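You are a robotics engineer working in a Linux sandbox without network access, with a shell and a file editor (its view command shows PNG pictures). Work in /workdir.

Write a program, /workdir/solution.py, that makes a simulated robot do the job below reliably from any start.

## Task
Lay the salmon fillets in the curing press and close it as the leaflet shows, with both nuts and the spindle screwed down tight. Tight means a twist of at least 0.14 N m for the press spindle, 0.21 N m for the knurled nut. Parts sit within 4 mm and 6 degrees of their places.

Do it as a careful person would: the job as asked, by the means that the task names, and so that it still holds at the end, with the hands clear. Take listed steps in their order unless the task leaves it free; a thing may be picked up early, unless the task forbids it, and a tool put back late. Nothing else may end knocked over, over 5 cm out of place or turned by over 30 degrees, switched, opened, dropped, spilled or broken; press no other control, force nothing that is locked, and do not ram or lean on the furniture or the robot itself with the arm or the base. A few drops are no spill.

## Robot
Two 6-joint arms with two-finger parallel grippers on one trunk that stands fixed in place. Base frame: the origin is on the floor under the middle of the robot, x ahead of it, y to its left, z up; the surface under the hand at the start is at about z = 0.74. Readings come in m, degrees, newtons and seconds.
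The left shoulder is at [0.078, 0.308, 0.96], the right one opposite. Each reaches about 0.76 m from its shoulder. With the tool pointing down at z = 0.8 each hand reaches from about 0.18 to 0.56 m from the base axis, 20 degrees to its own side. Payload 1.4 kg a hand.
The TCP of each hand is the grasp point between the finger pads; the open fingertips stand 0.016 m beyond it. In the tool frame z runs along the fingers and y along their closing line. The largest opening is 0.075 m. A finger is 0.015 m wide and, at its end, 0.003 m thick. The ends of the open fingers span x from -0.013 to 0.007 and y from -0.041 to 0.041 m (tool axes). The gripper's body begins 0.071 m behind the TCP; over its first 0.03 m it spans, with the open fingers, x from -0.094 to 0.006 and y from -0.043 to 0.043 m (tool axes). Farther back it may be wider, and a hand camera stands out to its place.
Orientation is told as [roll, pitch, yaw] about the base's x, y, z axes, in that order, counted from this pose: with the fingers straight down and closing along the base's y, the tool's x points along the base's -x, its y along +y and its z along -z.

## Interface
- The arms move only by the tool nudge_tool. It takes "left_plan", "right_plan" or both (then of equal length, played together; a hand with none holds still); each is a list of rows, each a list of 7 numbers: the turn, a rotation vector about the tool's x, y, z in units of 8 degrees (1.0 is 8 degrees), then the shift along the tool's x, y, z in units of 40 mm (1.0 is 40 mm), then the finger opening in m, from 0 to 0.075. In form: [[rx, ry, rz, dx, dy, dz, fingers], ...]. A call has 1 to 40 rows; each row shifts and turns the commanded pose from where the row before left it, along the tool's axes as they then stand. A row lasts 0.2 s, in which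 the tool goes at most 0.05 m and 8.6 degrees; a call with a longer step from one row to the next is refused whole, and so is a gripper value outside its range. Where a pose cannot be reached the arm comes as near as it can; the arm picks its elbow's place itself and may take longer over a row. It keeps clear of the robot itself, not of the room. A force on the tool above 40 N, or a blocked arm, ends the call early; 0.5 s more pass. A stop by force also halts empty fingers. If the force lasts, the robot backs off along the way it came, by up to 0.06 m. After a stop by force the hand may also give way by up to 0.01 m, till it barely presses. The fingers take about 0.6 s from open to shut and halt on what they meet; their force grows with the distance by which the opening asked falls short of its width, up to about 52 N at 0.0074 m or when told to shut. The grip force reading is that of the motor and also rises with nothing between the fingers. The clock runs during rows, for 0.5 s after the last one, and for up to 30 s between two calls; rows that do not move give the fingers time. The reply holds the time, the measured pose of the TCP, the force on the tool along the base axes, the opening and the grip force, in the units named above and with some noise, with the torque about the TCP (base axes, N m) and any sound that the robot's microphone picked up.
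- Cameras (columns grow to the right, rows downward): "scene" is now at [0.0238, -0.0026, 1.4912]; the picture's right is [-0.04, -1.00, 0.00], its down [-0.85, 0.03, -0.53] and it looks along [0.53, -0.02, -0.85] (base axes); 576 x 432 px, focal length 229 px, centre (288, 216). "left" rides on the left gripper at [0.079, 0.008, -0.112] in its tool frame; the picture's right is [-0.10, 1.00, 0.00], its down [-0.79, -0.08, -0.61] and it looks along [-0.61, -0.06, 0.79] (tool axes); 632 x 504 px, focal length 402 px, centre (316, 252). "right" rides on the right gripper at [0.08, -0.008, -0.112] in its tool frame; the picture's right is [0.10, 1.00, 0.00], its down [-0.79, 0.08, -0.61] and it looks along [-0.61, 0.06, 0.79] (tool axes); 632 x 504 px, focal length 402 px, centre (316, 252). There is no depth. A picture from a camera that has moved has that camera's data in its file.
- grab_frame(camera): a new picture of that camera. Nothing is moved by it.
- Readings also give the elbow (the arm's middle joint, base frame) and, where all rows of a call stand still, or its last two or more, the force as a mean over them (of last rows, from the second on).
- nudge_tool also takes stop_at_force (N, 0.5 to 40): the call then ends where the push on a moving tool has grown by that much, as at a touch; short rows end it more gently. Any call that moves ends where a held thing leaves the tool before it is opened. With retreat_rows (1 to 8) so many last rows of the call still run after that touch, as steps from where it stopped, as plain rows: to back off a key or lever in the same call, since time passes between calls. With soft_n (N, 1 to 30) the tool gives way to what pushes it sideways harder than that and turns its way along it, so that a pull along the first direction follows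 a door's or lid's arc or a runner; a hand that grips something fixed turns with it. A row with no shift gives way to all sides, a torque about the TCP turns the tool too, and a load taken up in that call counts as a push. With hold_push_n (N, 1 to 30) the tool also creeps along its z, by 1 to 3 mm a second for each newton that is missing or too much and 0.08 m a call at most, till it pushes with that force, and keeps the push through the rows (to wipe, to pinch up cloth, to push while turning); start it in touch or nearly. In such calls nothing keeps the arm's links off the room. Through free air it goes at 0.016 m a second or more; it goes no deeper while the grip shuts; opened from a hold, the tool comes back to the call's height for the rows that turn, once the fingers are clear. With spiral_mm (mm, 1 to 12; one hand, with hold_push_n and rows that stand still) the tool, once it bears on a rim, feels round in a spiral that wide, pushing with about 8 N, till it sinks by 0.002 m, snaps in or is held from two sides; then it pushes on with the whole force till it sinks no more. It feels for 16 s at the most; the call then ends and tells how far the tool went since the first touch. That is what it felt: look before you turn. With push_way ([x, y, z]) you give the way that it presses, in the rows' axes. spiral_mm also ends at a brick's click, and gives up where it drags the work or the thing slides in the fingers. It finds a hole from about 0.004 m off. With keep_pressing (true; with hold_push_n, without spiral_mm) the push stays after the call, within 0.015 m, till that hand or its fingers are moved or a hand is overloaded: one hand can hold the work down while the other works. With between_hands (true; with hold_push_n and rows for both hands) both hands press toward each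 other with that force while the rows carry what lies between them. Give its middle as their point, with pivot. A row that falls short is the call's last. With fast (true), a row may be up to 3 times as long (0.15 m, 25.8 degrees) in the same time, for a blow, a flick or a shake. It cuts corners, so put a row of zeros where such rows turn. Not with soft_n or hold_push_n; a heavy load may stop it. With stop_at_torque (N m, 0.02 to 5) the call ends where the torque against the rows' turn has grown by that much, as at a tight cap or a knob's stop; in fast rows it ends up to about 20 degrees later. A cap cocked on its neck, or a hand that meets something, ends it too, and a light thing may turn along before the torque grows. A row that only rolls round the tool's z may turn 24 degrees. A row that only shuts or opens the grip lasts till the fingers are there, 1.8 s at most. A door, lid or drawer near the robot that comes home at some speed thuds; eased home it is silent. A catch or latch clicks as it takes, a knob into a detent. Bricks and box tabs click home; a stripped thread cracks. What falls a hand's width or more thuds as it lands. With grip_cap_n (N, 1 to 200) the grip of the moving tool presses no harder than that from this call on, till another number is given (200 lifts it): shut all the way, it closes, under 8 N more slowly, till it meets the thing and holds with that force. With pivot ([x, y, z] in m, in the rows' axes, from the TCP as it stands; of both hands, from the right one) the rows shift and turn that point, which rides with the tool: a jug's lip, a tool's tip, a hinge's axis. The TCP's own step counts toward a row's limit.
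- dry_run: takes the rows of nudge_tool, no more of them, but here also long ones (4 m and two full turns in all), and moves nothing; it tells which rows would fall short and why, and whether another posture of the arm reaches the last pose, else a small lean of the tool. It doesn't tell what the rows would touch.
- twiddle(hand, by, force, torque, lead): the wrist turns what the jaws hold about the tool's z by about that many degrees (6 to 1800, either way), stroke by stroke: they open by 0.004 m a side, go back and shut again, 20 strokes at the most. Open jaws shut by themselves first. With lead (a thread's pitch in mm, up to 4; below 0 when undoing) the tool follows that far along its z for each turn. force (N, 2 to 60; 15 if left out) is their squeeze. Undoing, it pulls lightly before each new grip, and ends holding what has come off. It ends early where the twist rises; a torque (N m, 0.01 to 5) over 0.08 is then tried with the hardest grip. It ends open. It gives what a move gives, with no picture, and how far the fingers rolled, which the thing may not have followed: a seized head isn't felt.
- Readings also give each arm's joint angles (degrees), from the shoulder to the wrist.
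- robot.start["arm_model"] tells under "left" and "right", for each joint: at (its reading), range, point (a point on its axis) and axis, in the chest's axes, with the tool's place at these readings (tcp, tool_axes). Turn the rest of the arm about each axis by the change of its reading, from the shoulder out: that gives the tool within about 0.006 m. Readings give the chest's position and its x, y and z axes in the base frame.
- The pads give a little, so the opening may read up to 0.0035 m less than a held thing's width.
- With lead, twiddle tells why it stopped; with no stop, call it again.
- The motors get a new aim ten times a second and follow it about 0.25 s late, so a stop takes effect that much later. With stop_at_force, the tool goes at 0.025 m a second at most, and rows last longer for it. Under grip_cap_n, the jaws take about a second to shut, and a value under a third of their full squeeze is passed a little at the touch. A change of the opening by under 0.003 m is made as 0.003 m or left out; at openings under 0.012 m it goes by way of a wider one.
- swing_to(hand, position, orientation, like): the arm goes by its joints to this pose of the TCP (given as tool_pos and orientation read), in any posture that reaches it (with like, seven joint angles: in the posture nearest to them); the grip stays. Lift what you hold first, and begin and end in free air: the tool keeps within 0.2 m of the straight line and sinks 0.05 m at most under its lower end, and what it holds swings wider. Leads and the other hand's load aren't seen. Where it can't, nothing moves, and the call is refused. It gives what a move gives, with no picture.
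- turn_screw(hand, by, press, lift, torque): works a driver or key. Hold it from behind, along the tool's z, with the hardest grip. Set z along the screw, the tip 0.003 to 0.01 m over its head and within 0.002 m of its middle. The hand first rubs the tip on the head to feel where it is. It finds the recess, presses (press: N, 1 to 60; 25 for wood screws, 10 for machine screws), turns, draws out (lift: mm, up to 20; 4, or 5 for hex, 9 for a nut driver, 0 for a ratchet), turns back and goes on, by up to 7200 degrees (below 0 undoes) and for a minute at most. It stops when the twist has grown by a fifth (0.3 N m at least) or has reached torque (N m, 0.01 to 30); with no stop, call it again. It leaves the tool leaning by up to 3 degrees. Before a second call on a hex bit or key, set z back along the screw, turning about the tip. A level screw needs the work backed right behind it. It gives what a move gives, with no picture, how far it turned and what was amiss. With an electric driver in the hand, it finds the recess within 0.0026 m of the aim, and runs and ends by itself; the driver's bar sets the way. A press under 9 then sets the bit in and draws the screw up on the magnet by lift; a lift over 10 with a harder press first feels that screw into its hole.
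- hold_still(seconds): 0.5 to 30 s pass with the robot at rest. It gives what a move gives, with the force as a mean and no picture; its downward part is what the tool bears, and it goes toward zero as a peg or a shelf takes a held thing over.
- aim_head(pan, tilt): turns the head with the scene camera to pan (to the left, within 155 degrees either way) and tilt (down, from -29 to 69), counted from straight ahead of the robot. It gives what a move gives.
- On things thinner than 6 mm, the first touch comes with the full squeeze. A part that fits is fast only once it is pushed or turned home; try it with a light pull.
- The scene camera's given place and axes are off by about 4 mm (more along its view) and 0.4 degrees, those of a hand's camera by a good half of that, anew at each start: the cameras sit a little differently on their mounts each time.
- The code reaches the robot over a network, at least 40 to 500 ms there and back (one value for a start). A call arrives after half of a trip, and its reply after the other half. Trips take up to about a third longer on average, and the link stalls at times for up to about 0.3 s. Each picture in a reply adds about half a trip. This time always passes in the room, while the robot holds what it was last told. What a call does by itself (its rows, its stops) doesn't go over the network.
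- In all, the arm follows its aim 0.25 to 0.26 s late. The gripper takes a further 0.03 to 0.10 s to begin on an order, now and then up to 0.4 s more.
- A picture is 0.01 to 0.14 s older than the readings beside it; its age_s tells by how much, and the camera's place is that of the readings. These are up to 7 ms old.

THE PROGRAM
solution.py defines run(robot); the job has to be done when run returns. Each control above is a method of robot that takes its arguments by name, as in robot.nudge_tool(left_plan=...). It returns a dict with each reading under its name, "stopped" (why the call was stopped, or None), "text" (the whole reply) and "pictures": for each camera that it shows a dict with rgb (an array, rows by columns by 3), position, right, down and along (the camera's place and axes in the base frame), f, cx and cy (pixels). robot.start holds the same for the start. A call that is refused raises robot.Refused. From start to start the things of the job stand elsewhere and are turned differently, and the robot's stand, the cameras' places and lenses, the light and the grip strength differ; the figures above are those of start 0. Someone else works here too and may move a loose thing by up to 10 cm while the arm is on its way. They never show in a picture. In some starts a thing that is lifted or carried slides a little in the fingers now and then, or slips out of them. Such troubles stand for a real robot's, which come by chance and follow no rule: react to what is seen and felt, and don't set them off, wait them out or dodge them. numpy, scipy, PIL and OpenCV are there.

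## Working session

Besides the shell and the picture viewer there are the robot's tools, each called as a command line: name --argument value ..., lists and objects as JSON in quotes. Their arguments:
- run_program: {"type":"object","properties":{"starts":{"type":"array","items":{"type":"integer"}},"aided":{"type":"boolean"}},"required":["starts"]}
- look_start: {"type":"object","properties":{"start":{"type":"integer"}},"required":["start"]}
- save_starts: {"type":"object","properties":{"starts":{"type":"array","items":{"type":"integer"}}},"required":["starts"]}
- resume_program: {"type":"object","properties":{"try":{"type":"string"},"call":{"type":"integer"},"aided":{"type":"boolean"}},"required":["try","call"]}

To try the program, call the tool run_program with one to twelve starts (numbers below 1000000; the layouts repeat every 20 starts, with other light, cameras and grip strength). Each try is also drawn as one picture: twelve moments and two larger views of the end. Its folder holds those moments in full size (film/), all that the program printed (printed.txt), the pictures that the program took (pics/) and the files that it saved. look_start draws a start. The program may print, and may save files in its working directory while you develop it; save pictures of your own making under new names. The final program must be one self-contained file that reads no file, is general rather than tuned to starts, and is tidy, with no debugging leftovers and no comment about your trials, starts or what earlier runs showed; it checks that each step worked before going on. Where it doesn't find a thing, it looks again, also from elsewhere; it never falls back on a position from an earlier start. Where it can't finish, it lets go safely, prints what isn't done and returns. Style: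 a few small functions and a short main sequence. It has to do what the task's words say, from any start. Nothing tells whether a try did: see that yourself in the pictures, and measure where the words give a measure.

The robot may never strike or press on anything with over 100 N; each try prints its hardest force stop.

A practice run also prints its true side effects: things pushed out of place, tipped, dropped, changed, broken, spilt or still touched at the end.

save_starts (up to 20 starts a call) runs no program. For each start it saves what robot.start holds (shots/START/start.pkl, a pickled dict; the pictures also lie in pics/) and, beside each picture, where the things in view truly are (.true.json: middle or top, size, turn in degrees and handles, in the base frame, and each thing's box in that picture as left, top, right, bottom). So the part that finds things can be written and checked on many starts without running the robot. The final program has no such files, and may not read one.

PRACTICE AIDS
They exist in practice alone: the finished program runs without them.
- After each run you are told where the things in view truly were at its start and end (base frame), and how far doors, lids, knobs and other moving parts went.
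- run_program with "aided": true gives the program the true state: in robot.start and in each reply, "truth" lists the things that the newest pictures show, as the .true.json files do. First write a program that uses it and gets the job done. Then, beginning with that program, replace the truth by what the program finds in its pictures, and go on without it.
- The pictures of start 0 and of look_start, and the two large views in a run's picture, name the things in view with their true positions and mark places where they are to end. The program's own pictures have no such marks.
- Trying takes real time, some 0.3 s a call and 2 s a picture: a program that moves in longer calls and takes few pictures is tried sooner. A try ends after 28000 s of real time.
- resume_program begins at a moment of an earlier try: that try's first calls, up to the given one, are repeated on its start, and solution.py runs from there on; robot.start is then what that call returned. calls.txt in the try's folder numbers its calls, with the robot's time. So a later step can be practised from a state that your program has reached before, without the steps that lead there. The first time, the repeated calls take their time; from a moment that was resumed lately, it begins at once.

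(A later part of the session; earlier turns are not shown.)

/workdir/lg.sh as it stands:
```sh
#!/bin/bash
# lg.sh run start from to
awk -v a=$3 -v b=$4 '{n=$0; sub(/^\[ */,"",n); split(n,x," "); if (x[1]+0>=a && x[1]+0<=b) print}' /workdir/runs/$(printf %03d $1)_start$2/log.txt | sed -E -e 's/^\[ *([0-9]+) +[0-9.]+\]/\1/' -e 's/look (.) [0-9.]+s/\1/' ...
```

```bash
cd /workdir && ls && ./lg.sh 46 224 1340 1400 | cut -c1-260
```

```text
armdata.pkl
armfit.pkl
armfit2.pkl
armfit3.pkl
audit.py
base.py
body.pkl
build.sh
cal.py
calib.pkl
dev.py
dims.py
e1.py
e2.py
e3.py
e4.py
e5.py
ed.py
errs.py
ev.sh
finger.pkl
fits.pkl
hue.pkl
kin.py
lg.sh
lib.py
lk.py
m.sh
main0.py
mock.py
mont.py
mount.pkl
noise.pkl
nud.py
o1.txt
o2.txt
p1.py
pics
pm.py
poses.pkl
rec.py
rp.py
runs
shots
slips.py
solution.py
src
src_v1
src_v10
src_v11
src_v12
src_v13
src_v14
src_v15
src_v2
src_v3
src_v4
src_v5
src_v6
src_v7
src_v8
src_v9
st.sh
start0
t1.py
t10.py
t11.py
t12.py
t13.py
t14.py
t15.py
t16.py
t17.py
t18.py
t19.py
t2.py
t20.py
t21.py
t22.py
t23.py
t24.py
t26.py
t27.py
t28.py
t29.py
t3.py
t30.py
t31.py
t32.py
t33.py
t34.py
t35.py
t36.py
t37.py
t38.py
t39.py
t4.py
t40.py
t41.py
t42.py
t43.npy
t43.py
t44.py
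t45.py
t46.py
t47.py
t48.py
t49.py
t5.py
t50.py
t51.py
t52.py
t53.py
t54.py
t55.py
t56.py
t57.py
t58.py
t59.py
t6.py
t60.py
t61.py
t62.py
t63.py
t64.py
t65.py
t66.py
t67.py
t68.py
t69.py
t7.py
t70.py
t71.py
t72.py
t73.py
t74.py
t75.py
t76.py
t77.py
t78.py
t79.py
t8.py
t80.py
t81.py
t82.py
t83.py
t84.py
t85.py
t86.py
t87.py
t88.py
t89.py
t9.py
t90.py
t91.py
t92.py
t93.py
t94.py
t95.py
t96.py
t97.py
t98.py
t99.py
tr.py
track.py
trc.py
u1.py
u2.py
u3.py
u4.py
u5.py
u6.py
u7.py
u8.py
u9.py
v1.py
v2.py
v3.py
v4.py
v5.py
v6.py
v7.py
v8.py
v9.py
vis.py
x0.py
x1.py
x10.py
x11.py
x12.py
x13.py
x14.py
x15.py
x2.py
x3.py
x4.py
x5.py
x6.py
x7.py
x8.py
x9.py
xq.py
xr.py
1340 r w10.4 spindl 0.93 err[-10 -6 2] tilt 75/75 inhand [28.9 -0.2 -7.3]
1341 r w10.4 spindl 0.93 err[-10 -6 2] tilt 75/75 inhand [29 -0.3 -7.4]
1341 SPOT [462.7 -199.6 745.8] 14 lean 74 2s
1343 r w10.4 spindl 0.88 err[-0 0 -0] tilt 75/74 inhand [29 -0.4 -7.6] | low: dish0.5 plate0.5
1347 view r spindl dist 0.26 az -53 el 64 2s
1351 r w74.9 spindl 0.72 err[-1 0 1] tilt 73/74
1351 TAKE spindl [460.4 -199.7 745.6] right cost 0.1 w47 lean 73 tilt 10 swing -0 open 69 at [0.4 -0.2 67.5]
1355 r w68.9 spindl 0.69 err[-1 0 -0] tilt 73/74
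1357 trim [-6.7 -2.3 -5.8]7.7 -> [0.7 0.3 0.2]0.8 2 calls
1359 r w68.9 spindl 0.81 err[-1 0 -0] tilt 73/74
1360 trim [0.9 -0.7 1.7]1.4 -> [1.3 0.4 1.1]1.6 1 calls
1364 r w47.1 spindl 0.87 err[-1 -0 -0] tilt 74/74 inhand [63 -0.2 12.2] | low: fillet0.5
1368 r w47.1 spindl 0.92 err[1 0 1] tilt 1/0 inhand [62.9 0.1 12.7] off [-1.7 2.1 36 ] turn -29.3 lean 0.5
1368 view l spindl dist 0.33 az 113 el 45 1s
1370 r w47.1 spindl 0.94 err[1 0 1] tilt 1/0 inhand [62.8 0.2 12.8] off [-1.7 2.2 36.1] turn -29.4 lean 0.7
1371 l w74.9 spindl 0.85 err[1 -0 1] tilt 1/0 inhand [62.9 0.3 12.9] off [-1.9 2.3 36 ] turn -29.2 lean 0.6
1372 trim [2.4 1.8 0 ]3.3 -> [0 -0.4 -0.2]0.7 1 calls
1374 r w47.1 spindl 0.90 err[1 1 1] tilt 0/0 inhand [62.9 0.3 13 ] off [-1.8 -1.3 24 ] turn -29.9 lean 0.5
1375 l w74.9 spindl 0.90 err[0 1 1] tilt 1/0 inhand [62.9 0.3 12.8] off [-2.8 -0.3 23.9] turn -29.6 lean 0.5
1376 trim [-0.2 2.8 2.1]3.1 -> [-0.5 0.1 -0.4]0.8 1 calls
1377 creep [-0.5 0.1 -11.4] went [0.1 -1.5 -11 ] F [-1.2 -1.3 -2.1] -> [2.4 2.9 -2.4]
1378 r w47.1 spindl 0.93 err[1 0 1] tilt 1/1 inhand [63 0.2 12.8] off [-0.7 -0.3 15 ] turn -29.5 lean 1.4
1379 l w74.9 spindl 0.96 err[0 -0 1] tilt 1/1 inhand [63.1 0.2 12.6] off [-1 0.2 14.9] turn -29.8 lean 1.4
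1381 r w47.1 spindl 0.94 err[1 0 1] tilt 1/0 inhand [63.1 0.1 12.7] off [-0.9 0.1 0.6] turn 29.9 lean 0.5
1382 l w74.9 spindl 0.52 err[-21 -6 1] tilt 0/0 inhand [63.1 0.1 12.7] off [-8 20.9 0.6] turn -29.8 lean 0.5 | low: dish0.0 cap0.3 nut0.1 spindl0.5 fillet0.0
1386 l w74.9 spindl 0.29 err[-20 -7 0] tilt 0/0 off [-8.6 19.3 0 ] turn 29.4 lean 0.0 | low: cap0.5 spindl0.3 nut0.3
1389 view r spindl dist 0.28 az -174 el 52 3s
1393 r w74.9 spindl 0.96 err[-11 -4 1] tilt 1/0 off [-5.4 11.5 0.4] turn 29.8 lean 0.8 | low: base0.4 cap0.4 collar0.4
1393 NOT SEATED spindl [-5.4 11.5 0.4] turn 29.8 lean 0.8
1393 TAKE spindl [486.8 43.2 868.7] left cost 0.4 w47 lean 1 tilt 30 swing 0 open 69 at [0 0 67.5]
1396 l w68.9 spindl 1.00 err[-10 -3 0] tilt 1/0 off [-4 10.3 -0 ] turn 29.7 lean 0.6
1397 trim [1.2 4.4 -3.6]5.1 -> [2 0.1 0.7]2.3 1 calls
1399 l w68.9 spindl 0.83 err[-9 -3 -0] tilt 1/0 off [-4.4 9 -0.3] turn 29.3 lean 0.5 | low: cap0.4
```

```bash
cd /workdir && wc src/* && cat src/m_main* src/g_cell*
```

```text
   274   1854  12191 src/a_geom.py
   264   1625  12692 src/b_see.py
   159   1094   8125 src/c_arm.py
   254   2015  15794 src/d_world.py
   154    915   7729 src/e_move.py
   396   3606  24630 src/f_plan.py
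   168    971   8400 src/g_cell.py
   272   1562  12298 src/h_skill.py
   113    780   5497 src/i_screw.py
   192   1032   8509 src/m_main.py
  2246  15454 115865 total


# ---------------------------------------------------------------- the job

class Task:
    """A part's seat on its support (mm), the height over it at which the part enters, how closely it is laid,
    and the twist that it needs. A screw's seat is where its thread begins."""

    def __init__(self, kind, support, x, y, z, turn=0, entry=0, within=2.3, torque=0, under=()):
        self.kind, self.support, self.seat = kind, support, shift(x / 1000, y / 1000, z / 1000) @ spin('z', turn)
        self.entry, self.hover, self.within = entry / 1000, max(entry + 15, 30) / 1000, within / 1000
        self.torque, self.under, self.thing, self.tried, self.attempts = torque, under, None, [], 0

    @property
    def handle(self):
        """That by which a laden part is shifted: the plate goes with its cap."""
        return self.kind is PLATE and self.under[0].thing or self.thing

    def goal(self):
        return self.support.pose @ self.seat

    def tolerance(self, again=False):
        """How far off its seat the part may be left. The margin for errors of sight and for nudges
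        shrinks with each attempt, and when the part is checked again."""
        first = self.within + .0003 * max(0, self.attempts - 1)
        return min(.004, max(first + .0006, .0033 * (not self.under) if self.kind in LAID else .004) if again else first)

    def reopen(self, world):
        """Counts the part as loose again, and gives it."""
        thing, self.thing = self.thing, None
        if thing:
            world.hand_over(thing, None, thing.pose, spread(1, 1))
        return thing

    def met_by(self, thing, within=.003):
        """Whether the thing is in this place. A fitted part is when it has come down."""
        off = inv(self.goal()) @ thing.pose
        height = max(off[2, 3], 0) if self.torque else abs(off[2, 3])
        turn = wrap(heading(off[:3, 0]), 180) * (self.kind.period == 180)
        return norm(off[:2, 3]) < within * (1 + (self.kind in FITTED)) and height < within and abs(turn) < 4.5 and lean(off) < 5


def leaflet(cell):
    """The leaflet's parts in their order, in groups of those that may nudge each other."""
    base, plate = cell.base, cell.stock[STOCK.index(PLATE)]
    filling = [*(Task(FILLET, base, end * 46, 0, 36, 90, 18) for end in ENDS), Task(SACHET, base, 0, 0, 36, 90, 22, 2.8)]
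    cap = Task(CAP, plate, 0, 0, 17.5, entry=8.5)
    return [[Task(DISH, base, 0, 0, 24, entry=6)],
            [Task(RACK, base, 0, 0, 28, entry=32, within=2, under=filling), *filling],
            [Task(kind, base, x, y, 62) for kind, x, y in
             ((CUCUMBER, 46, -23), (LEMON, -46, -23), (LEMON, 46, 23), (CUCUMBER, -46, 23))],
            [Task(PLATE, base, 0, 0, 72, entry=14, within=2, under=[cap]), cap],
            [Task(BEAM, base, 0, 0, 128.2, entry=36)],
            [Task(COLLAR, base, end * STUD_X, 0, 148.2, entry=16) for end in ENDS],
            [Task(NUT, base, end * STUD_X, 0, 164, torque=.21) for end in ENDS],
            [Task(SPINDLE, base, 0, 0, 128.2, entry=21, torque=.14)]]


@contextlib.contextmanager
def reported(task):
    """An attempt at a task; a trouble ends it and is told."""
    try:
        yield
    except Trouble as trouble:
        print(f'{task.kind.name}: {trouble}')


def advance(cell, thing, task):
    """Puts the thing in its place, or if no grip allows that, somewhere handier."""
    world, pose = cell.world, thing.pose
    options, raised = placings(world, cell.arms, thing, pose, task), apply(pose, thing.kind.skin)[:, 2].min() > TABLE + .015
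    if grip := choose(world, thing, pose, options):
        task.tried.append((grip.arm, grip.final))
        take(cell, thing, grip)
        task.attempts += 1
        put(cell, grip.arm, task)
    elif thing.kind in LAID and thing.brush < .003 and (raised or not options):
        thing.brush += .0015
    elif grip := choose(world, thing, pose, grips(cell.arms, thing.kind, pose, True)):
        take(cell, thing, grip)
        set_down(cell, grip.arm, task)
    elif not raised:
        draw(cell, thing)
    else:
        task.attempts += 1
        raise Trouble(f'the {thing.kind.name} cannot be gripped')


def withdraw(cell, task):
    """Takes a part out of the press again and lays it on the table."""
    for brush in (0, .0015, .003, .003, .003, .003) if task.reopen(cell.world) else ():
        with reported(task):
            empty_hands(cell, task)
            thing = cell.locate(task.kind, task.goal()[:3, 3])
            if norm((thing.pose - task.goal())[:2, 3]) > .05:
                return
            inspect(cell, thing)
            thing.brush = brush
            if grip := choose(cell.world, thing, thing.pose, grips(cell.arms, thing.kind, thing.pose, brush > .002)):
                take(cell, thing, grip)


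def examine(cell, task, thing):
    """Takes a close look at a part, and gives how well it fits. One that lies flat about its seat is measured afresh."""
    flat = level(thing.pose, task.goal()[2, 3])
    if task.kind in LAID and abs(apply(thing.pose - flat, task.kind.skin)).max() < .006:
        cell.world.hand_over(thing, thing.carrier, flat, spread((2.5, 2.5, .4), (.4, .4, 3)))
    return inspect(cell, thing)


def still_in_place(cell, task):
    """Checks a part again that was in its place. It may be half hidden or in shadow by now."""
    if task.handle is not task.thing:
        cell.world.belief.widen(task.handle, spread((2, 2, 0), 0))
    try:
        there = task.kind not in LAID or examine(cell, task, task.thing) > .3 or task.under
    except Trouble:
        there = True
    centred = not task.under or norm((task.handle.pose - task.goal())[:2, 3]) < task.tolerance(True) + .0004
    return there and centred and task.met_by(task.thing, task.tolerance(True))


def install(cell, task):
    """Works at a part until a look shows it in its place. Gives whether it had to be touched."""
    if task.thing:
        if still_in_place(cell, task):
            return False
        for _ in range(4 if task.under else 0):
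            task.attempts += 1
            with reported(task):
                centre(cell, task.handle, task.seat)
            if still_in_place(cell, task):
                return True
        for upper in task.under[::-1]:
            withdraw(cell, upper)
    again = bool(task.reopen(cell.world))
    for _ in range(36):
        with reported(task):
            empty_hands(cell, task)
            thing = cell.locate(task.kind, task.goal()[:3, 3])
            share = examine(cell, task, thing)
            if task.met_by(thing, task.tolerance(again)):
                task.thing = thing
                cell.world.hand_over(thing, cell.base, thing.pose, spread(.5, .5))
                return not again
            if thing.fallen or share < .8 and thing.pose[2, 3] < TABLE + .02:
                if cell.world.find(cell.last, thing, thing.pose[:3, 3], share + .06):
                    inspect(cell, thing)
            again = False
            advance(cell, thing, task)
    empty_hands(cell, task)
    raise Trouble(f'the {task.kind.name} is not in its place')


def assemble(cell, group):
    """Installs a group's parts in their order. Whenever one has been touched, the others are checked again."""
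    touched = None
    for _ in range(6 * len(group)):
        touched = next((task for task in group if not (task is touched and task.thing) and install(cell, task)), None)
        if not touched:
            return
    raise Trouble('the parts do not stay in their places')


def fasten(cell, task):
    """Works at a screw until it is tight. The press is light, so each attempt begins with a look at where it stands."""
    for _ in range(6):
        install(cell, task)
        with reported(task):
            cell.world.unsettle(cell.base, 3, 6)
            cell.watch(cell.out, cell.base)
            cell.look(cell.out)
            return tighten(cell, task)
    raise Trouble(f'the {task.kind.name} is not tight')


def run(robot):
    cell = Cell(robot)
    groups = leaflet(cell)
    try:
        cell.survey()
        while groups:
            assemble(cell, groups[0])
            for task in groups[0]:
                if task.torque:
                    fasten(cell, task)
            groups.pop(0)
        print('The press is packed and screwed down.')
    except Trouble as trouble:
        print(f'Stopped, as {trouble}. Not done:', ', '.join(task.kind.name for group in groups for task in group))
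    with contextlib.suppress(Trouble):
        cell.clear()


# ---------------------------------------------------------------- looking

STOCK = (BASE, LEAFLET, DISH, BOARD, PLATE, RACK, BEAM, BLOCK, FILLET, FILLET, LEMON, LEMON, CUCUMBER, CUCUMBER,
         COLLAR, COLLAR, NUT, NUT, SPINDLE, SACHET, CAP)


def viewpoint(arm, target, distance, tilt, roll=0., above=18., aside=0.):
    """The pose from which the hand camera sees the target so many degrees above its picture's middle."""
    angle = np.radians(38 - above)
    seen = arm.mount[:3, 3] + distance * np.array([-np.sin(angle), 0, np.cos(angle)])
    for more in range(0, 40, 3):
        T = hand_pose((0, 0, 0), heading(np.subtract(target, arm.shoulder)) + aside, tilt + more, roll)
        T = shift(*np.subtract(target, apply(T, seen))) @ T
        if strain(arm.joints(T)) < 1.5:
            break
    return T


def doubt_after(world, arm, q, thing):
    """How unsure (mm) the thing's pose would still be after a picture taken at these joint angles.
    Over the table's level that pose counts from the base."""
    eye, base = copy.copy(arm), world.of(BASE)[0]
    eye.q, eye.width = q, OPEN
    sight = Sight(arm.sample, eye)
    eye.mask_hand(sight)
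    arm.other.mask_hand(sight)
    info, known = sight.promise(thing, world.things), world.belief.cov[np.ix_(thing.at, thing.at)]
    if thing.pose[2, 3] > TABLE + .02:
        A, H = adjoint(inv(thing.pose) @ base.pose), world.coupling(base, thing)
        unsure = A @ inv(sight.promise(base, world.things) + np.diag(spread(1.2, .4) ** -2)) @ A.T
        info, known = solve(np.eye(6) + info @ unsure, info), H @ world.belief.cov @ H.T
    cov = inv(info + inv(known + np.diag(spread(.7, .7) ** 2)))
    return 1000 * np.sqrt(np.diag(cov) @ np.repeat([1, thing.kind.radius ** 2 / 3], 3))


def way_to_view(world, arm, thing):
    """The route to the clear pose from which the arm's camera tells most about the thing, if there is one."""
    space, target = Space(world, arm, beside=True), apply(thing.pose, thing.kind.box[0])
    for distances, asides in ((.2, .26, .33, .4), (0, -35, 35)), ((.26, .4, .48, .56), (0, -35, 35, -70, 70)):
        views = []
        for distance, tilt, roll, aside in itertools.product(distances, (0, 25, 45), (0, -60, 60), asides):
            T = viewpoint(arm, target, distance + thing.kind.radius / 2, tilt, roll, 13, aside)
            if (q := arm.joints(T)) is not None and q[2] < 145 and (cost := space.crowding(q, OPEN)) < .7:
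                views.append((cost + strain(q) / 4 + abs(q - arm.q).max() / 300 + doubt_after(world, arm, q, thing), T))
        for _, T in sorted(views, key=lambda view: view[0])[:15]:
            with contextlib.suppress(Trouble):
                return route(world, arm, T, OPEN)


class Cell:
    """The robot and what it knows."""

    def __init__(self, robot):
        self.robot, self.world = robot, World()
        self.head = Head(self.world.belief)
        self.arms = [Arm(robot, name, self.world.belief) for name in ('left', 'right')]
        self.arms[0].other, self.arms[1].other = self.arms[::-1]
        self.stock = [self.world.add(kind) for kind in STOCK]
        self.base, self.out, self.last, self.searches = self.stock[0], self.arms[0], None, 0

    def move(self, arm, goal, opening):
        """Takes an arm to a pose; where no way has room to spare, a close one does."""
        for margin, bend in itertools.product((1, .2), ((0, 0, 0), (-25, 0, 25), (-25, 20, 5), (-20, 0, 0))):
            with contextlib.suppress(Trouble):
                legs = route(self.world, arm, goal, opening, margin, bend)
                break
        else:
            arm.failed += [q for q in [arm.joints(goal)] if q is not None]
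            raise Trouble(f'the {arm.name} arm has no clear way')
        arm.travel(legs, opening)

    def park(self, arm, alone=False):
        """Takes an arm home; if it cannot get there, the other goes first."""
        try:
            if norm(arm.tool[:3, 3] - arm.home[:3, 3]) > .05:
                self.move(arm, arm.home, arm.opening)
        except Trouble:
            if alone:
                raise
            self.park(arm.other, True)
            self.park(arm, True)

    def clear(self):
        for arm in sorted(self.arms, key=lambda arm: arm is self.out):
            self.park(arm)

    def go(self, arm, goal, opening=OPEN):
        """Brings one arm to a pose, with the other out of its way. A hand with a load stays shut."""
        self.park(arm.other)
        self.out = arm
        self.move(arm, goal, arm.opening if arm.load else opening)

    def watch(self, arm, thing):
        """Brings an empty hand to where it sees the thing well, if there is such a place."""
        if way := way_to_view(self.world, arm, thing):
            arm.travel(way, OPEN)

    def search(self, view):
        for thing in self.stock:
            if thing not in self.world.things:
                self.world.find(view, thing)
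        for spindle, block in itertools.product(self.world.of(SPINDLE), self.world.of(BLOCK)):
            stands = lean(spindle.pose) < 20 and spindle.pose[2, 3] < TABLE + .01
            if stands and not spindle.fallen and norm((spindle.pose - block.pose)[:2, 3]) > .012:
                self.world.lay(block, shift(*spindle.pose[:2, 3], TABLE), 3, 15)

    def overview(self):
        self.clear()
        return View(self.robot.grab_frame(camera='scene')['pictures']['scene'], self.head)

    def scan(self, arm, *view):
        """Searches from a viewpoint, if the arm can get there."""
        with contextlib.suppress(Trouble):
            self.go(arm, viewpoint(arm, *view))
            self.look(arm)
            self.search(self.last)

    def locate(self, kind, near):
        """The loose thing of that kind that is nearest to a place. If none is known, it is looked for from above
        and from all sides; after a false find the search goes on with the next view."""
        spots = list(itertools.product(((.5, .05), (.42, .35), (.36, .05), (.68, .3), (.68, 0)), self.arms))
        for _ in range(len(spots) + 2):
            if loose := [thing for thing in self.world.of(kind) if not thing.carrier]:
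                return min(loose, key=lambda thing: norm(thing.pose[:3, 3] - near))
            if self.searches:
                (x, y), arm = spots[self.searches - 1]
                self.scan(arm, (x, y * arm.side, TABLE), .4, 10)
            else:
                self.search(self.overview())
            self.searches = (self.searches + 1) % (len(spots) + 1)
        raise Trouble(f'the {kind.name} was not found')

    def look(self, arm, sought=None):
        """Takes a picture with the hand and brings the belief up to date; a loose part that has left its place
        is sought round it. Gives how well each thing fits."""
        view = self.last = arm.view()
        shares = self.world.review(view)
        for thing, share in shares.items():
            if not thing.carrier and thing.kind in SITES and share < (.55 if thing is sought else .3):
                plain = thing is sought or len(view.outline(thing, self.world.things)[0]) > 50
                if plain and self.world.find(view, thing, thing.pose[:3, 3]):
                    shares[thing] = 1
        return shares

    def survey(self):
        """Finds all parts from above, then learns each arm's errors from views of the press."""
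        for arm in self.arms:
            for turn in (0, -25, 25):
                arm.follow([arm.joints(hand_pose((.55, .3 * arm.side, 1.1), turn, 60))], .04)
                if arm.find_mount(View(self.robot.grab_frame(camera=arm.name)['pictures'][arm.name], arm)) > .7:
                    break
            arm.follow([arm.joints(arm.home)], .04)
        self.robot.aim_head(pan=0, tilt=54)
        view = self.overview()
        self.world.find_table(view)
        self.search(view)
        middle = apply(self.locate(BASE, np.zeros(3)).pose, [0, 0, .03])
        for arm in self.arms:
            self.go(arm, viewpoint(arm, middle, .4, 15))
            doubt = self.world.belief.cov.copy()
            self.world.measure(arm.view(), self.base, .3)
            self.world.belief.cov = doubt
            self.look(arm)
            for target in ((middle, .36, 22, 60), (middle, .36, 22, -60), ((.44, .32 * arm.side, .75), .4, 6, 0, 14),
                           ((.68, .25 * arm.side, .75), .44, 20)):
                self.scan(arm, *target)
```

```bash
cd /workdir && cat src/d_world* src/h_skill*
```

```text
# ---------------------------------------------------------------- finding and following the parts

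# Mean and spread of log(R/G), log(B/G) and log(G), counted from the table's grey.
COLOURS = {
    'table': ((0, -.01, -.1), (.03, .05, .3)), 'wood': ((.19, -.34, 0), (.05, .09, .35)),
    'blue': ((-.27, .6, -.5), (.15, .25, .5)), 'white': ((.015, -.07, .38), (.04, .05, .16)),
    'salmon': ((.7, -.78, -.35), (.2, .22, .4)), 'yellow': ((.1, -.8, .25), (.06, .25, .22)),
    'green': ((-.14, -.63, .2), (.09, .2, .45)), 'linen': ((.06, -.16, .15), (.04, .05, .17)),
    'red': ((.95, -.1, -.8), (.3, .2, .5)), 'black': ((0, -.05, -1.4), (.1, .12, .45)),
    'brass': ((.3, -1.05, -.35), (.12, .3, .45)), 'steel': ((.05, -.11, -.35), (.04, .07, .3))}
# For outlines that are easily mistaken: their colours, and the shares of these between which a fit gains credit.
CREDITS = {SPINDLE: ('black', (.25, .6)), FILLET: ('salmon red', (.12, .35))}
SLOPES = np.array([(s * np.cos(a), s * np.sin(a)) for s in np.arange(0, .45, .03) for a in np.arange(24) * np.pi / 12])
Trial = collections.namedtuple('Trial', 'worth score share start fitted lifted update')


def slides(thing, share):
    """How a thing that fits badly may have moved: by a step along itself, give or take some mm and degrees."""
    likely = {(0, 3, 6): True, (0, 7, 18): thing.held or thing.kind in (BASE, SPINDLE), (0, 20, 8): thing.kind is BEAM,
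              (0, 10, 40): thing.held and share < .5, (0, 25, 40): thing.kind is BASE and share < .45}
    loose_beam = thing.kind is BEAM and (thing.held or not thing.carrier)
    likely.update({(end * step, 5, 2): loose_beam for step in np.arange(.014, .08, .014) for end in ENDS})
    return [slide for slide in likely if likely[slide]]


class World:
    """The parts as far as they are known, and a grid of places on the table."""

    def __init__(self):
        self.belief, self.things, self.rim = Belief(), [], None
        self.grid = np.array([(x, y, TABLE) for x in np.arange(.2, .92, .004) for y in np.arange(-.7, .7, .004)])

    def of(self, kind):
        return [thing for thing in self.things if thing.kind is kind]

    def add(self, kind):
        thing = Thing(kind)
        self.belief.add(thing, np.ones(6))
        return thing

    def forget(self, thing):
        self.things = [other for other in self.things if other is not thing]

    def find_table(self, view):
        """Cuts the grid down to the table's top."""
        grey = view.sample(self.tint(view, 'table'), view.project(self.grid)) > .5
        grey = cv2.erode(grey.reshape(len(np.unique(self.grid[:, 0])), -1).astype(np.uint8), np.ones((3, 3)))
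        _, labels, stats, _ = cv2.connectedComponentsWithStats(grey)
        large = 1 + np.flatnonzero(stats[1:, cv2.CC_STAT_AREA] > .1 * stats[1:, cv2.CC_STAT_AREA].max())
        box = cv2.boxPoints(cv2.minAreaRect(cv2.findNonZero(np.isin(labels, large).astype(np.uint8))))
        self.grid = self.grid[cv2.fillConvexPoly(0 * grey, box.round().astype(np.int32), 1).ravel() > 0]
        self.rim = cv2.convexHull(np.float32(self.grid[:, :2]))

    def ground(self, points, without=None, rims=False):
        """The height of whatever lies topmost at these places; thin rims may count too."""
        z = np.full(len(points), TABLE)
        for thing in self.things:
            if thing is not without and not thing.held and thing.kind.bears and lean(thing.pose) < 5:
                local = apply(inv(thing.pose), points)
                for x, y, a, b, _, _, top in thing.kind.solids[rims | (thing.kind.solids[:, 2:4].min(1) > .015)]:
                    inside = (abs(local[:, 0] - x) < max(a, .002)) & (abs(local[:, 1] - y) < max(b, .002))
                    z[inside] = np.maximum(z[inside], thing.pose[2, 3] + top)
        return z

    def rested(self, thing, T, rims):
        """The pose that the thing takes when it is let down at T, and whether the ground there is uneven."""
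        if thing.kind.radius > .08:
            return T, False
        if lean(rest := thing.kind.rest_like(T)):
            middle, rest = [UP * thing.kind.body[5:].mean()], spin('z', bearing(T) - bearing(rest)) @ rest
            return shift(*(apply(T, middle) - apply(rest, middle))[0, :2], *self.ground(apply(T, middle), thing)) @ rest, False
        foot = apply(level(T, 0), skin_of(thing.kind.body * [1, 1, 1, 1, 1, 0, 0], .003))
        ground = self.ground(foot, thing, rims)
        heights = (ground - SLOPES @ (foot - T[:3, 3])[:, :2].T).max(1)
        best = np.argmin(heights + .002 * norm(SLOPES, axis=1))
        tipped = twist([0, 0, 0, SLOPES[best, 1], -SLOPES[best, 0], 0])
        return shift(T[0, 3], T[1, 3], heights[best]) @ tipped @ spin('z', heading(T[:3, 0])), np.ptp(ground) > .003

    def lay(self, thing, T, mm, degrees, rims=False):
        """Takes the thing to be lying at about T."""
        pose, uneven = self.rested(thing, T, rims)
        z, tilt = (1.5, 6) if uneven else (1, 2) if lean(T) > 45 else (.5 if pose[2, 3] > TABLE + .002 else .2, .25)
        self.hand_over(thing, None, pose, spread((mm, mm, z), (tilt, tilt, degrees)))
        if thing.kind is SPINDLE:
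            self.belief.cov[thing.at[5], thing.at[5]] = .1

    def hand_over(self, thing, carrier, pose, sigma):
        """The thing is now at this pose, give or take sigma along the room's axes, and moves with the carrier."""
        thing.place, thing.carrier = inv(carrier.pose) @ pose if carrier else pose, carrier
        self.belief.reset(thing, sigma, pose[:3, :3].T)

    def attach(self, thing, arm, site):
        """The thing is now between the fingers, which draw the site to their middle and mostly square it up."""
        held = inv(arm.tool) @ thing.pose @ site
        turn = np.r_[0, 0, 0, np.cross(held[:3, 1], [0, 1, 0])]
        middle = shift(held[0, 3], 0, held[2, 3])
        self.hand_over(thing, arm, arm.tool @ middle @ twist(turn) @ frame(held[:3, :3]) @ inv(site), spread(.5, .6))
        self.unsettle(thing, 1 + 15 * norm(turn), 5 if thing.kind is SPINDLE else 1.5)
        askew = .6 * adjoint(inv(thing.place) @ middle) @ turn
        self.belief.cov[np.ix_(thing.at, thing.at)] += np.outer(askew, askew)
        self.belief.widen(thing, spread(0, (0, 0, 15 * (thing.kind is SPINDLE))))

    def unrest(self, thing, mm, degrees):
        """The covariance of a slide and turn: about the pads if the thing is held, else on its ground."""
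        if thing.held:
            A, rock = adjoint(inv(thing.place) @ shift(z=.008)), .8 if thing.kind is SPINDLE else .25
            sigma = spread((mm, mm / 4, mm), np.array([rock, 1, rock]) * degrees)
        else:
            A = adjoint(frame(thing.pose[:3, :3].T, UP * thing.kind.body[5:].mean() * sideways(thing.pose)))
            tip = .4 * (thing.kind in SITES and apply(thing.pose, thing.kind.skin)[:, 2].min() > TABLE + .002)
            sigma = spread((mm, mm, mm * tip), np.array([tip, tip, 1]) * degrees / max(1, thing.kind.radius / .06))
        return A @ np.diag(sigma ** 2) @ A.T

    def unsettle(self, thing, mm, degrees):
        self.belief.cov[np.ix_(thing.at, thing.at)] += self.unrest(thing, mm, degrees)

    def coupling(self, observer, thing):
        """How the thing's pose, counted from a camera's bearer or from another thing, depends on the state."""
        H = np.zeros((6, len(self.belief.cov)))
        A = adjoint(inv(thing.pose))
        H[:, thing.at] = np.eye(6)
        H[:, observer.at] -= A @ observer.sensitivity()
        if thing.carrier:
            H[:, thing.carrier.at] += A @ thing.carrier.sensitivity()
        return H

    def tint(self, view, colour):
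        """Each pixel's likelihood of having that colour."""
        if view.tints is None:
            shade = np.log(cv2.GaussianBlur(view.rgb, (0, 0), .5).astype(np.float32) + 8)
            shade = shade @ np.float32([[1, 0, 0], [-1, -1, 1], [0, 1, 0]])
            bare = self.grid[::23][(abs(self.grid[::23, :2] - [.56, 0]) < [.24, .45]).all(1)]
            bare = bare[view.visible(bare, self.things)]
            if view.owner.white is None or len(bare) > 250:
                view.owner.white = np.median(view.sample(shade, view.project(bare)), 0)
            odds = {name: (1 + (((shade - view.owner.white - np.float32(mean)) / np.float32(sd)) ** 2).sum(2) / 6) ** -5
                    for name, (mean, sd) in COLOURS.items()}
            total = sum(odds.values()) + .003
            view.tints = {name: p / total for name, p in odds.items()}
        return sum(view.tints[name] for name in colour.split())

    def credit(self, view, thing):
        """A factor on the thing's fit, by how much of its colour the picture has where it should show."""
        points = apply(thing.pose, thing.kind.core)
        points = points[view.visible(points, [other for other in self.things if other is not thing])]
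        if thing.kind not in CREDITS or len(points) < 15:
            return 1
        colours, shares = CREDITS[thing.kind]
        return np.interp(view.sample(self.tint(view, colours), view.project(points)).mean(), shares, (.4, 1))

    def shadow(self, view, thing):
        """Whether a black thing's fit is likely just a shadow: it would be well inside others, or mostly hidden after a fall."""
        skin = apply(thing.pose, thing.kind.skin)
        depths = [other.kind.distance(apply(inv(other.pose), skin)) for other in self.things
                  if other is not thing and other.kind not in (LEAFLET, BLOCK)]
        hidden = thing.fallen and len(view.outline(thing, self.things)[0]) < .55 * len(view.outline(thing, [])[0])
        return hidden or (np.min(depths or [0], 0) < -.003).mean() > .1

    def match(self, view, thing, outline, doubt=0):
        """Fits the thing's outline in the view. Gives how well it fits and the update called for,
        which is no surer than the model is true, least of all along the line of sight."""
        H, C = self.coupling(view.owner, thing), inv(view.owner.camera) @ thing.pose
        fit = view.fit(*outline, C, H @ self.belief.cov @ H.T + np.diag(spread(.1, .05) ** 2) + doubt, not np.any(doubt))
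        ray = np.r_[inv(C)[:3, 3] / norm(C[:3, 3]), 0, 0, 0]
        floor = (thing.kind.rough / 1500) ** 2 * (np.diag(np.repeat([1, thing.kind.radius ** -2], 3)) + 36 * np.outer(ray, ray))
        weight = inv(np.eye(6) / view.trust(thing, len(outline[0])) + fit.info @ floor)
        return fit.share, (H, weight @ fit.info, weight @ fit.evidence)

    def measure(self, view, thing, least=.55):
        """Updates the belief from the thing's outline. Gives how well that fits, or None if it is hidden.
        The thing, or the camera, is taken to have slid only where that fits clearly better."""
        outline, place = view.outline(thing, self.things), thing.place
        count, moved, slid = len(outline[0]), place, (0, 0)
        if count < (22 if thing.held and thing.carrier is not view.owner else 10):
            return None
        share, update = self.match(view, thing, outline)
        needed = max(share + .03 + thing.kind.rough / 8 + 1 / count ** .5, .62)
        for along, *slide in slides(thing, share):
            thing.place = place @ shift(along)
            if needed < .95 and len((outline := view.outline(thing, self.things))[0]) > max(40, .7 * count):
                if (other := self.match(view, thing, outline, self.unrest(thing, *slide)))[0] > needed:
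                    (share, update), moved, slid, needed = other, thing.place, slide, other[0] + .05
        thing.place = moved
        share *= self.credit(view, thing)
        if share > least:
            self.unsettle(thing, *slid)
            if slid[0] and not thing.held:
                view.owner.shake(3)
            self.belief.fuse(*update)
        return share

    def review(self, view):
        """Measures the things in view, the plainest first. Gives how well each fits."""
        worth = {thing: len(view.outline(thing, self.things)[0]) / thing.kind.rough ** .5 for thing in self.things}
        shares = {thing: self.measure(view, thing) for thing in sorted(worth, key=worth.get)[::-1] if worth[thing]}
        return {thing: share for thing, share in shares.items() if share is not None}

    def places(self, view, thing, near):
        """Poses at which the picture has the thing's colour and not round it, best first."""
        kind = thing.kind
        grid = self.grid if near is None else self.grid[norm(self.grid[:, :2] - near[:2], axis=1) < .14]
        grid = np.c_[grid[:, :2], self.ground(grid, thing)][::1 + 2 * (kind.radius > .08)]
        tint = view.blank(self.tint(view, kind.colour), [
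            t for t in self.things if t is not thing and (t.kind.colour in kind.colour or t.kind is LEAFLET)])
        x, y, a, b, r, z0, z1 = kind.body
        z, gap = (z0 + z1) / 2, .005 + .4 * (z1 - z0)
        ring = skin_of((x, y, a + gap, b + gap, r + gap, z, z), a / 3)
        ring = np.unique(ring[kind.distance(ring) > .9 * gap], axis=0)
        found, stances = [], kind.stances(thing.fallen)
        for T in stances:
            def seen(spots, points):
                return view.sample(tint, view.project(spots[:, None] + apply(T, points))).mean(1)
            spots = grid[seen(grid, kind.core[:6]) > .15]
            score = seen(spots, kind.core) - seen(spots, ring)
            for _ in range(1 + 6 // len(stances)):
                if score.max(initial=0) > .12:
                    spot = spots[score.argmax()]
                    found.append((score.max(), shift(*spot) @ T))
                    score[norm(spots - spot, axis=1) < .012] = 0
        found.sort(key=lambda item: -item[0])
        return [item for item in found if item[0] > .5 * found[0][0]][:60 if kind is SPINDLE or thing.fallen and kind.tumbles else 7]

    def trial(self, view, thing, score, T, lifted):
        """Fits the thing at about T, where its colour has this score."""
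        self.lay(thing, T, 4, 5, lifted)
        outline = view.outline(thing, self.things)
        if len(outline[0]) >= 10 and not (thing.kind is SPINDLE and self.shadow(view, thing)):
            share, update = self.match(view, thing, outline)
            fitted = thing.pose @ twist(self.belief.gain(*update[:2])[thing.at] @ update[2])
            yield Trial((score + 1.5 * share - 1) * len(outline[0]) ** .5, score, share, T, fitted, lifted, update)

    def find(self, view, thing, near=None, least=0):
        """Searches the picture for a good fit of the thing, anywhere or near a place; the best fits get a second go.
        A soft thing that fell may be propped on a rim, and so nearer than it seems."""
        before, trials, eye = (thing.place, self.belief.cov.copy()), [], view.owner.camera[:3, 3]
        close = view.owner.name != 'scene'
        least = max(least, .68 if close else .4)
        lifts = np.arange(0, .03, .007) if thing.fallen and thing.kind in SOFT else [0]
        for (score, T), lift in itertools.product(self.places(view, thing, near), lifts):
            trials += self.trial(view, thing, score, shift(*(eye - T[:3, 3]) * lift / (eye[2] - T[2, 3])) @ T, lift > 0)
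        for trial in sorted(trials, key=lambda trial: -trial.worth)[:6 * close]:
            trials += self.trial(view, thing, trial.score, trial.fitted, trial.lifted)
        trials = [trial for trial in trials if trial.share > least and trial.score + 1.5 * trial.share > 1.2]
        if not trials:
            thing.place, self.belief.cov = before
            return False
        best = max(trials, key=lambda trial: trial.worth)
        self.lay(thing, best.start, 30, 10, best.lifted)
        self.belief.fuse(*best.update)
        self.unsettle(thing, 700 * norm(best.start[:3, 3] - eye) / view.f, 2)
        self.things += [thing] * (thing not in self.things)
        return True


# ---------------------------------------------------------------- taking and putting

# How much wider than a part the fingers may open to let it go. They snap open and would kick the neighbours
# of a fillet or the sachet, and from the rack the hand springs aside.
LEEWAY = collections.defaultdict(lambda: (.003, .005, .009, .014), {FILLET: (.001,), SACHET: (.002,), RACK: (.003, .009, .014, .022)})
CROSS = np.array([[1, 0, 0], [-1, 0, 0], [0, 1, 0], [0, -1, 0]])
FINGERTIPS = [0, 0, .01] + .025 * CROSS
DITHER = [(0, 0), (0, 0), (.001, 0), (-.0005, .0009), (-.0005, -.0009), (-.0015, 0), (.0008, .0013), (.0008, -.0013)]


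def confirm(cell, arm, thing):
    """Looks whether the thing still lies where it was. Gives how well it fits."""
    before = thing.pose
    share = cell.look(arm, thing).get(thing, 1)
    if share < .45 and not thing.carrier:
        cell.world.forget(thing)
        thing.fallen = True
        raise Trouble(f'the {thing.kind.name} is not where it was')
    if thing.kind.distance(apply(inv(before) @ thing.pose, thing.kind.skin)).max() > .008:
        raise Trouble(f'the {thing.kind.name} has moved')
    if share > .7:
        cell.searches = 0
    return share


def inspect(cell, thing):
    """Takes a close look at a thing, with the hand that is there already or else the one on its side."""
    arm = cell.out if norm(cell.out.tool[:3, 3] - thing.pose[:3, 3]) < .2 else cell.arms[int(thing.pose[1, 3] < cell.base.pose[1, 3])]
    cell.park(arm.other)
    cell.out = arm
    cell.watch(arm, thing)
    return confirm(cell, arm, thing)


def approach(cell, arm, thing, tool, opening, stops=(0,)):
    """Brings the tool down to a pose that counts from the thing, with a look and a trim at some heights over it."""
    cell.go(arm, above(arm, thing.pose @ tool, HOVER), opening)
    if confirm(cell, arm, thing) < .45:
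        raise Trouble(f'the {thing.kind.name} is not where it should be')
    arm.trim(above(arm, thing.pose @ tool, HOVER), FINGERTIPS, .0022)
    for height in stops:
        q = arm.joints(thing.pose @ tool)
        if q is None or Space(cell.world, arm, thing).clearances(q, opening).min() < 0:
            raise Trouble(f'there is no room at the {thing.kind.name}')
        arm.glide(above(arm, thing.pose @ tool, height), .008)
        confirm(cell, arm, thing)
        arm.trim(above(arm, thing.pose @ tool, height), FINGERTIPS, .0015)


def rise(arm, height=HOVER):
    arm.follow(climb(arm, arm.tool, arm.tool[2, 3] + height) or [arm.q], .01)


def take(cell, thing, grip):
    arm, narrow = grip.arm, grip.opening < grip.width + grip.slant + .01
    approach(cell, arm, thing, grip.tool, grip.opening, (grip.depth + .005, 0) if narrow else (0,))
    arm.shut(grip_cap_n=SOFT.get(thing.kind, 200))
    if not grip.fits(arm.width):
        arm.let_go(grip.opening)
        rise(arm)
        cell.world.unsettle(thing, 6, 10)
        raise Trouble(f'the fingers have missed the {thing.kind.name}')
    cell.world.attach(thing, arm, grip.site)
    arm.load, arm.grip, arm.origin = thing, grip, arm.tool
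    rise(arm, HOVER + .015 * (thing.kind is SPINDLE))
    check_hold(cell, arm)


def check_hold(cell, arm, witness=False):
    """Measures how the load sits in the hand; the other hand may watch too."""
    thing = arm.load
    cell.world.unsettle(thing, .3, 1.5)
    shares = [cell.look(eye).get(thing) for eye in (arm, arm.other)[:1 + witness]]
    if not arm.grip.fits(arm.width) or max([share for share in shares if share is not None], default=1) < .45:
        raise Trouble(f'the {thing.kind.name} is not in the hand as it should be')


def align(cell, arm, goal, within):
    """Brings the load to a pose, which is reckoned anew after each look."""
    thing = arm.load
    for _ in range(3):
        check_hold(cell, arm, True)
        tool, corners = goal() @ inv(thing.place), apply(thing.place, CROSS * np.maximum(thing.kind.box[1], .02))
        miss = norm(arm.miss(tool, corners), axis=1).max()
        arm.trim(tool, corners, within)
        if miss < within + .002:
            return


def release(cell, arm, z=None):
    """Opens as far as there is room and leaves the load to rest, at the height z if that is known."""
    thing, space = arm.load, Space(cell.world, arm)
    pose, arm.load = thing.pose, None
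    if z is None:
        cell.world.lay(thing, pose, 2, 3)
    else:
        cell.world.hand_over(thing, None, level(pose, z), spread((1.2, 1.2, .6), (.6, .6, 1.5)))
    gap = max(gap for gap in LEEWAY[thing.kind] if gap < .004 or space.clearances(arm.q, arm.grip.width + gap).min() > .7)
    arm.let_go(max(arm.grip.width + gap, arm.width + .0028))
    rise(arm)


def feel(cell, arm, goal, mouth, aside, depth):
    """Lines the load up over the goal and lets a point of it sink that much deeper, with a small wiggle."""
    thing = arm.load
    arm.glide(shift(z=.005) @ goal() @ inv(thing.place), .004)
    align(cell, arm, lambda: shift(*aside, .005) @ goal(), .0014)
    way = apply(goal(), mouth) - apply(thing.pose, mouth) + [*aside, 0]
    wiggle = [depth * np.array([.05 * i * np.cos(i), .05 * i * np.sin(i), -.3 - .07 * i]) for i in range(9)]
    arm.creep(apply(thing.place, mouth), way + [(0, 0, .002), (0, 0, 0), *wiggle, (0, 0, -depth)])
    cell.world.unsettle(cell.base, .7, .7)
    check_hold(cell, arm, True)


def peck(cell, arm, goal, mouth):
    """Lets a point of the load find into its fit, which it enters with the load at the goal.
    While it still rides high, the hand tries again a little aside."""
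    for aside in DITHER:
        feel(cell, arm, goal, mouth, aside, .006)
        if (apply(arm.load.pose, mouth) - apply(goal(), mouth))[2] < -.002:
            return
    raise Trouble(f'the {arm.load.kind.name} does not go on')


def sink(cell, arm, seat):
    """Lowers the load to just over its seat. Gives how high any of it has stayed."""
    thing = arm.load
    arm.glide(seat(.0025) @ inv(thing.place), .005, True)
    check_hold(cell, arm, True)
    return (apply(inv(seat(0)) @ thing.pose, thing.kind.skin) - thing.kind.skin)[:, 2].max()


def lower(cell, arm, seat, entry):
    """Lowers the load into a loose fit; where it rides on the rim, it is lifted and lined up anew."""
    thing = arm.load
    for _ in range(3):
        arm.glide(seat(entry + .006) @ inv(thing.place), .006)
        align(cell, arm, lambda: seat(entry + .006), .0013)
        if sink(cell, arm, seat) < .009:
            corners = apply(thing.place, CROSS * np.maximum(thing.kind.box[1], .02))
            arm.touching = (thing.pose - seat(0))[2, 3] < .001
            return arm.trim(seat(.0018) @ inv(thing.place), corners, .0016, .5)
    raise Trouble(f'the {thing.kind.name} does not go down')


def thread(cell, arm, seat, entry):
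    """Works the load into a close fit and slides it down. The beam goes on aslant, its far end first."""
    thing = arm.load
    far = (thing.kind is BEAM) * (1 if arm.grip.tool[0, 3] < 0 else -1)
    mouths = [(end * far * STUD_X / 1000, 0, 0) for end in (1, -1)[:1 + abs(far)]]
    for _ in range(4):
        for x, _, _ in mouths:
            peck(cell, arm, lambda: seat(entry) @ shift(x) @ spin('y', 2.4 * far) @ shift(-x), [x, 0, 0])
        entered = apply(thing.pose - seat(entry), mouths)[:, 2].max() < -.002
        if entered and any(sink(cell, arm, seat) < least for least in (.009, .009, max(.009, entry - .007))):
            return
    raise Trouble(f'the {thing.kind.name} does not go down')


def put(cell, arm, task):
    """Lowers the load to its seat while the other hand watches."""
    thing, turn = arm.load, arm.grip.final @ inv(arm.grip.tool)

    def seat(z):
        return shift(z=z) @ task.goal() @ turn
    cell.go(arm, seat(task.hover) @ inv(thing.place))
    check_hold(cell, arm)
    ahead = [arm.joints(seat(0) @ spin('z', turn) @ inv(thing.place)) for turn in (0, -30, -60)[:3 if thing.kind is NUT else 1]]
    arm.ahead = [q for q in ahead if q is not None]
    cell.watch(arm.other, thing)
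    arm.ahead = []
    align(cell, arm, lambda: seat(task.hover), .0025)
    q = arm.joints(seat(.002) @ inv(thing.place))
    if q is None or Space(cell.world, arm).clearances(q, arm.grip.width).min() < .3:
        raise Trouble(f'the {thing.kind.name} has shifted in the hand')
    if thing.kind is NUT:
        start_thread(cell, arm, seat)
        return release(cell, arm, thing.pose[2, 3])
    (thread if thing.kind in FITTED else lower)(cell, arm, seat, task.entry)
    release(cell, arm, seat(0)[2, 3])
    if thing.kind not in LAID:
        cell.look(arm.other)


def centre(cell, thing, seat):
    """Shifts a thing toward a seat on the base: the fingers close, without a squeeze, on where one of its sites belongs."""
    seat, options = Thing(thing.kind, level(seat, thing.place[2, 3]), cell.base), []
    off = inv(seat.pose) @ thing.pose
    off = off @ spin('z', wrap(heading(off[:3, 0]), thing.kind.period or 1) - heading(off[:3, 0]))
    turns = [spin('z', turn) for turn in range(0, 360, thing.kind.period or 15)]
    for grip, turn, gap in itertools.product(grips(cell.arms, thing.kind, seat.pose), turns, (.007, .013)):
        miss, q = abs((inv(turn @ grip.site) @ off @ turn @ grip.site)[1, 3]), grip.arm.joints(seat.pose @ turn @ grip.tool)
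        opening = grip.width + 2 * miss + gap
        if miss > .001 and strain(q) < 3 and (cost := strain(q) + Space(cell.world, grip.arm).crowding(q, opening)) < np.inf:
            options.append(grip._replace(cost=grip.cost + cost - 2000 * miss, tool=turn @ grip.tool, opening=opening))
    if not options:
        raise Trouble(f'the {thing.kind.name} cannot be shifted')
    grip = min(options, key=lambda grip: grip.cost)
    approach(cell, grip.arm, seat, grip.tool, grip.opening, (grip.depth + .005, 0))
    for gap in (.0005, .0045):
        grip.arm.jaws(grip.width + gap)
    rise(grip.arm)


def put_back(cell, arm):
    """Leaves the load where it was taken, to be sought anew. It goes down the way that it came up."""
    thing = arm.load
    for height in (HOVER, .1, .2, .3):
        with contextlib.suppress(Trouble):
            cell.go(arm, above(arm, arm.origin, height))
            break
    else:
        raise Trouble(f'the {arm.name} arm has no clear way')
    arm.follow((climb(arm, arm.origin, arm.tool[2, 3]) or [arm.q])[::-1], .01)
    with contextlib.suppress(Trouble):
        arm.glide(shift(z=.002) @ arm.origin, .006, True)
    release(cell, arm)
    cell.world.unsettle(thing, 6, 10)


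def set_down(cell, arm, task):
    """Lays the load on a free part of the table, or failing that back where it was taken."""
    thing = arm.load
    try:
        check_hold(cell, arm)
        spot = free_spot(cell.world, arm, task)
        cell.go(arm, above(arm, spot @ inv(thing.place), .02))
        check_hold(cell, arm)
        arm.glide(spot @ inv(thing.place), .006, True)
    except Trouble:
        if not still_held(cell, arm):
            raise
        return put_back(cell, arm)
    release(cell, arm)


def draw(cell, thing):
    """Draws a thing that cannot be gripped closer with the closed fingertips."""
    arm, catch, path, end = choose_pull(cell.world, cell.arms, thing)
    tool = inv(thing.pose) @ catch
    thing.catches.append(path[0])
    approach(cell, arm, thing, tool, 0, (.004,))
    down = shift(z=-.006 if thing.kind is BEAM else -.004) @ thing.pose @ tool
    arm.follow(arm.line(*(shift(*move) @ down for move in path - path[0])), .007, True)
    rise(arm)
    cell.world.lay(thing, end, 10, 10)
    cell.world.forget(thing)
    cell.world.find(arm.view(), thing, end[:3, 3])


def still_held(cell, arm):
    """Feels whether the load is there after a trouble; a lost one is forgotten."""
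    arm.shut()
    if not arm.holding:
        thing, arm.load = arm.load, None
        thing.fallen = True
        cell.world.lay(thing, level(thing.pose, TABLE), 10, 10)
        cell.world.forget(thing)
    return arm.holding


def empty_hands(cell, task):
    """Gets both hands empty after a trouble. A load that has reached its place stays there."""
    for arm in cell.arms:
        if arm.load and still_held(cell, arm):
            cell.look(arm)
            if task.met_by(arm.load):
                release(cell, arm, arm.load.pose[2, 3])
            else:
                set_down(cell, arm, task)
```

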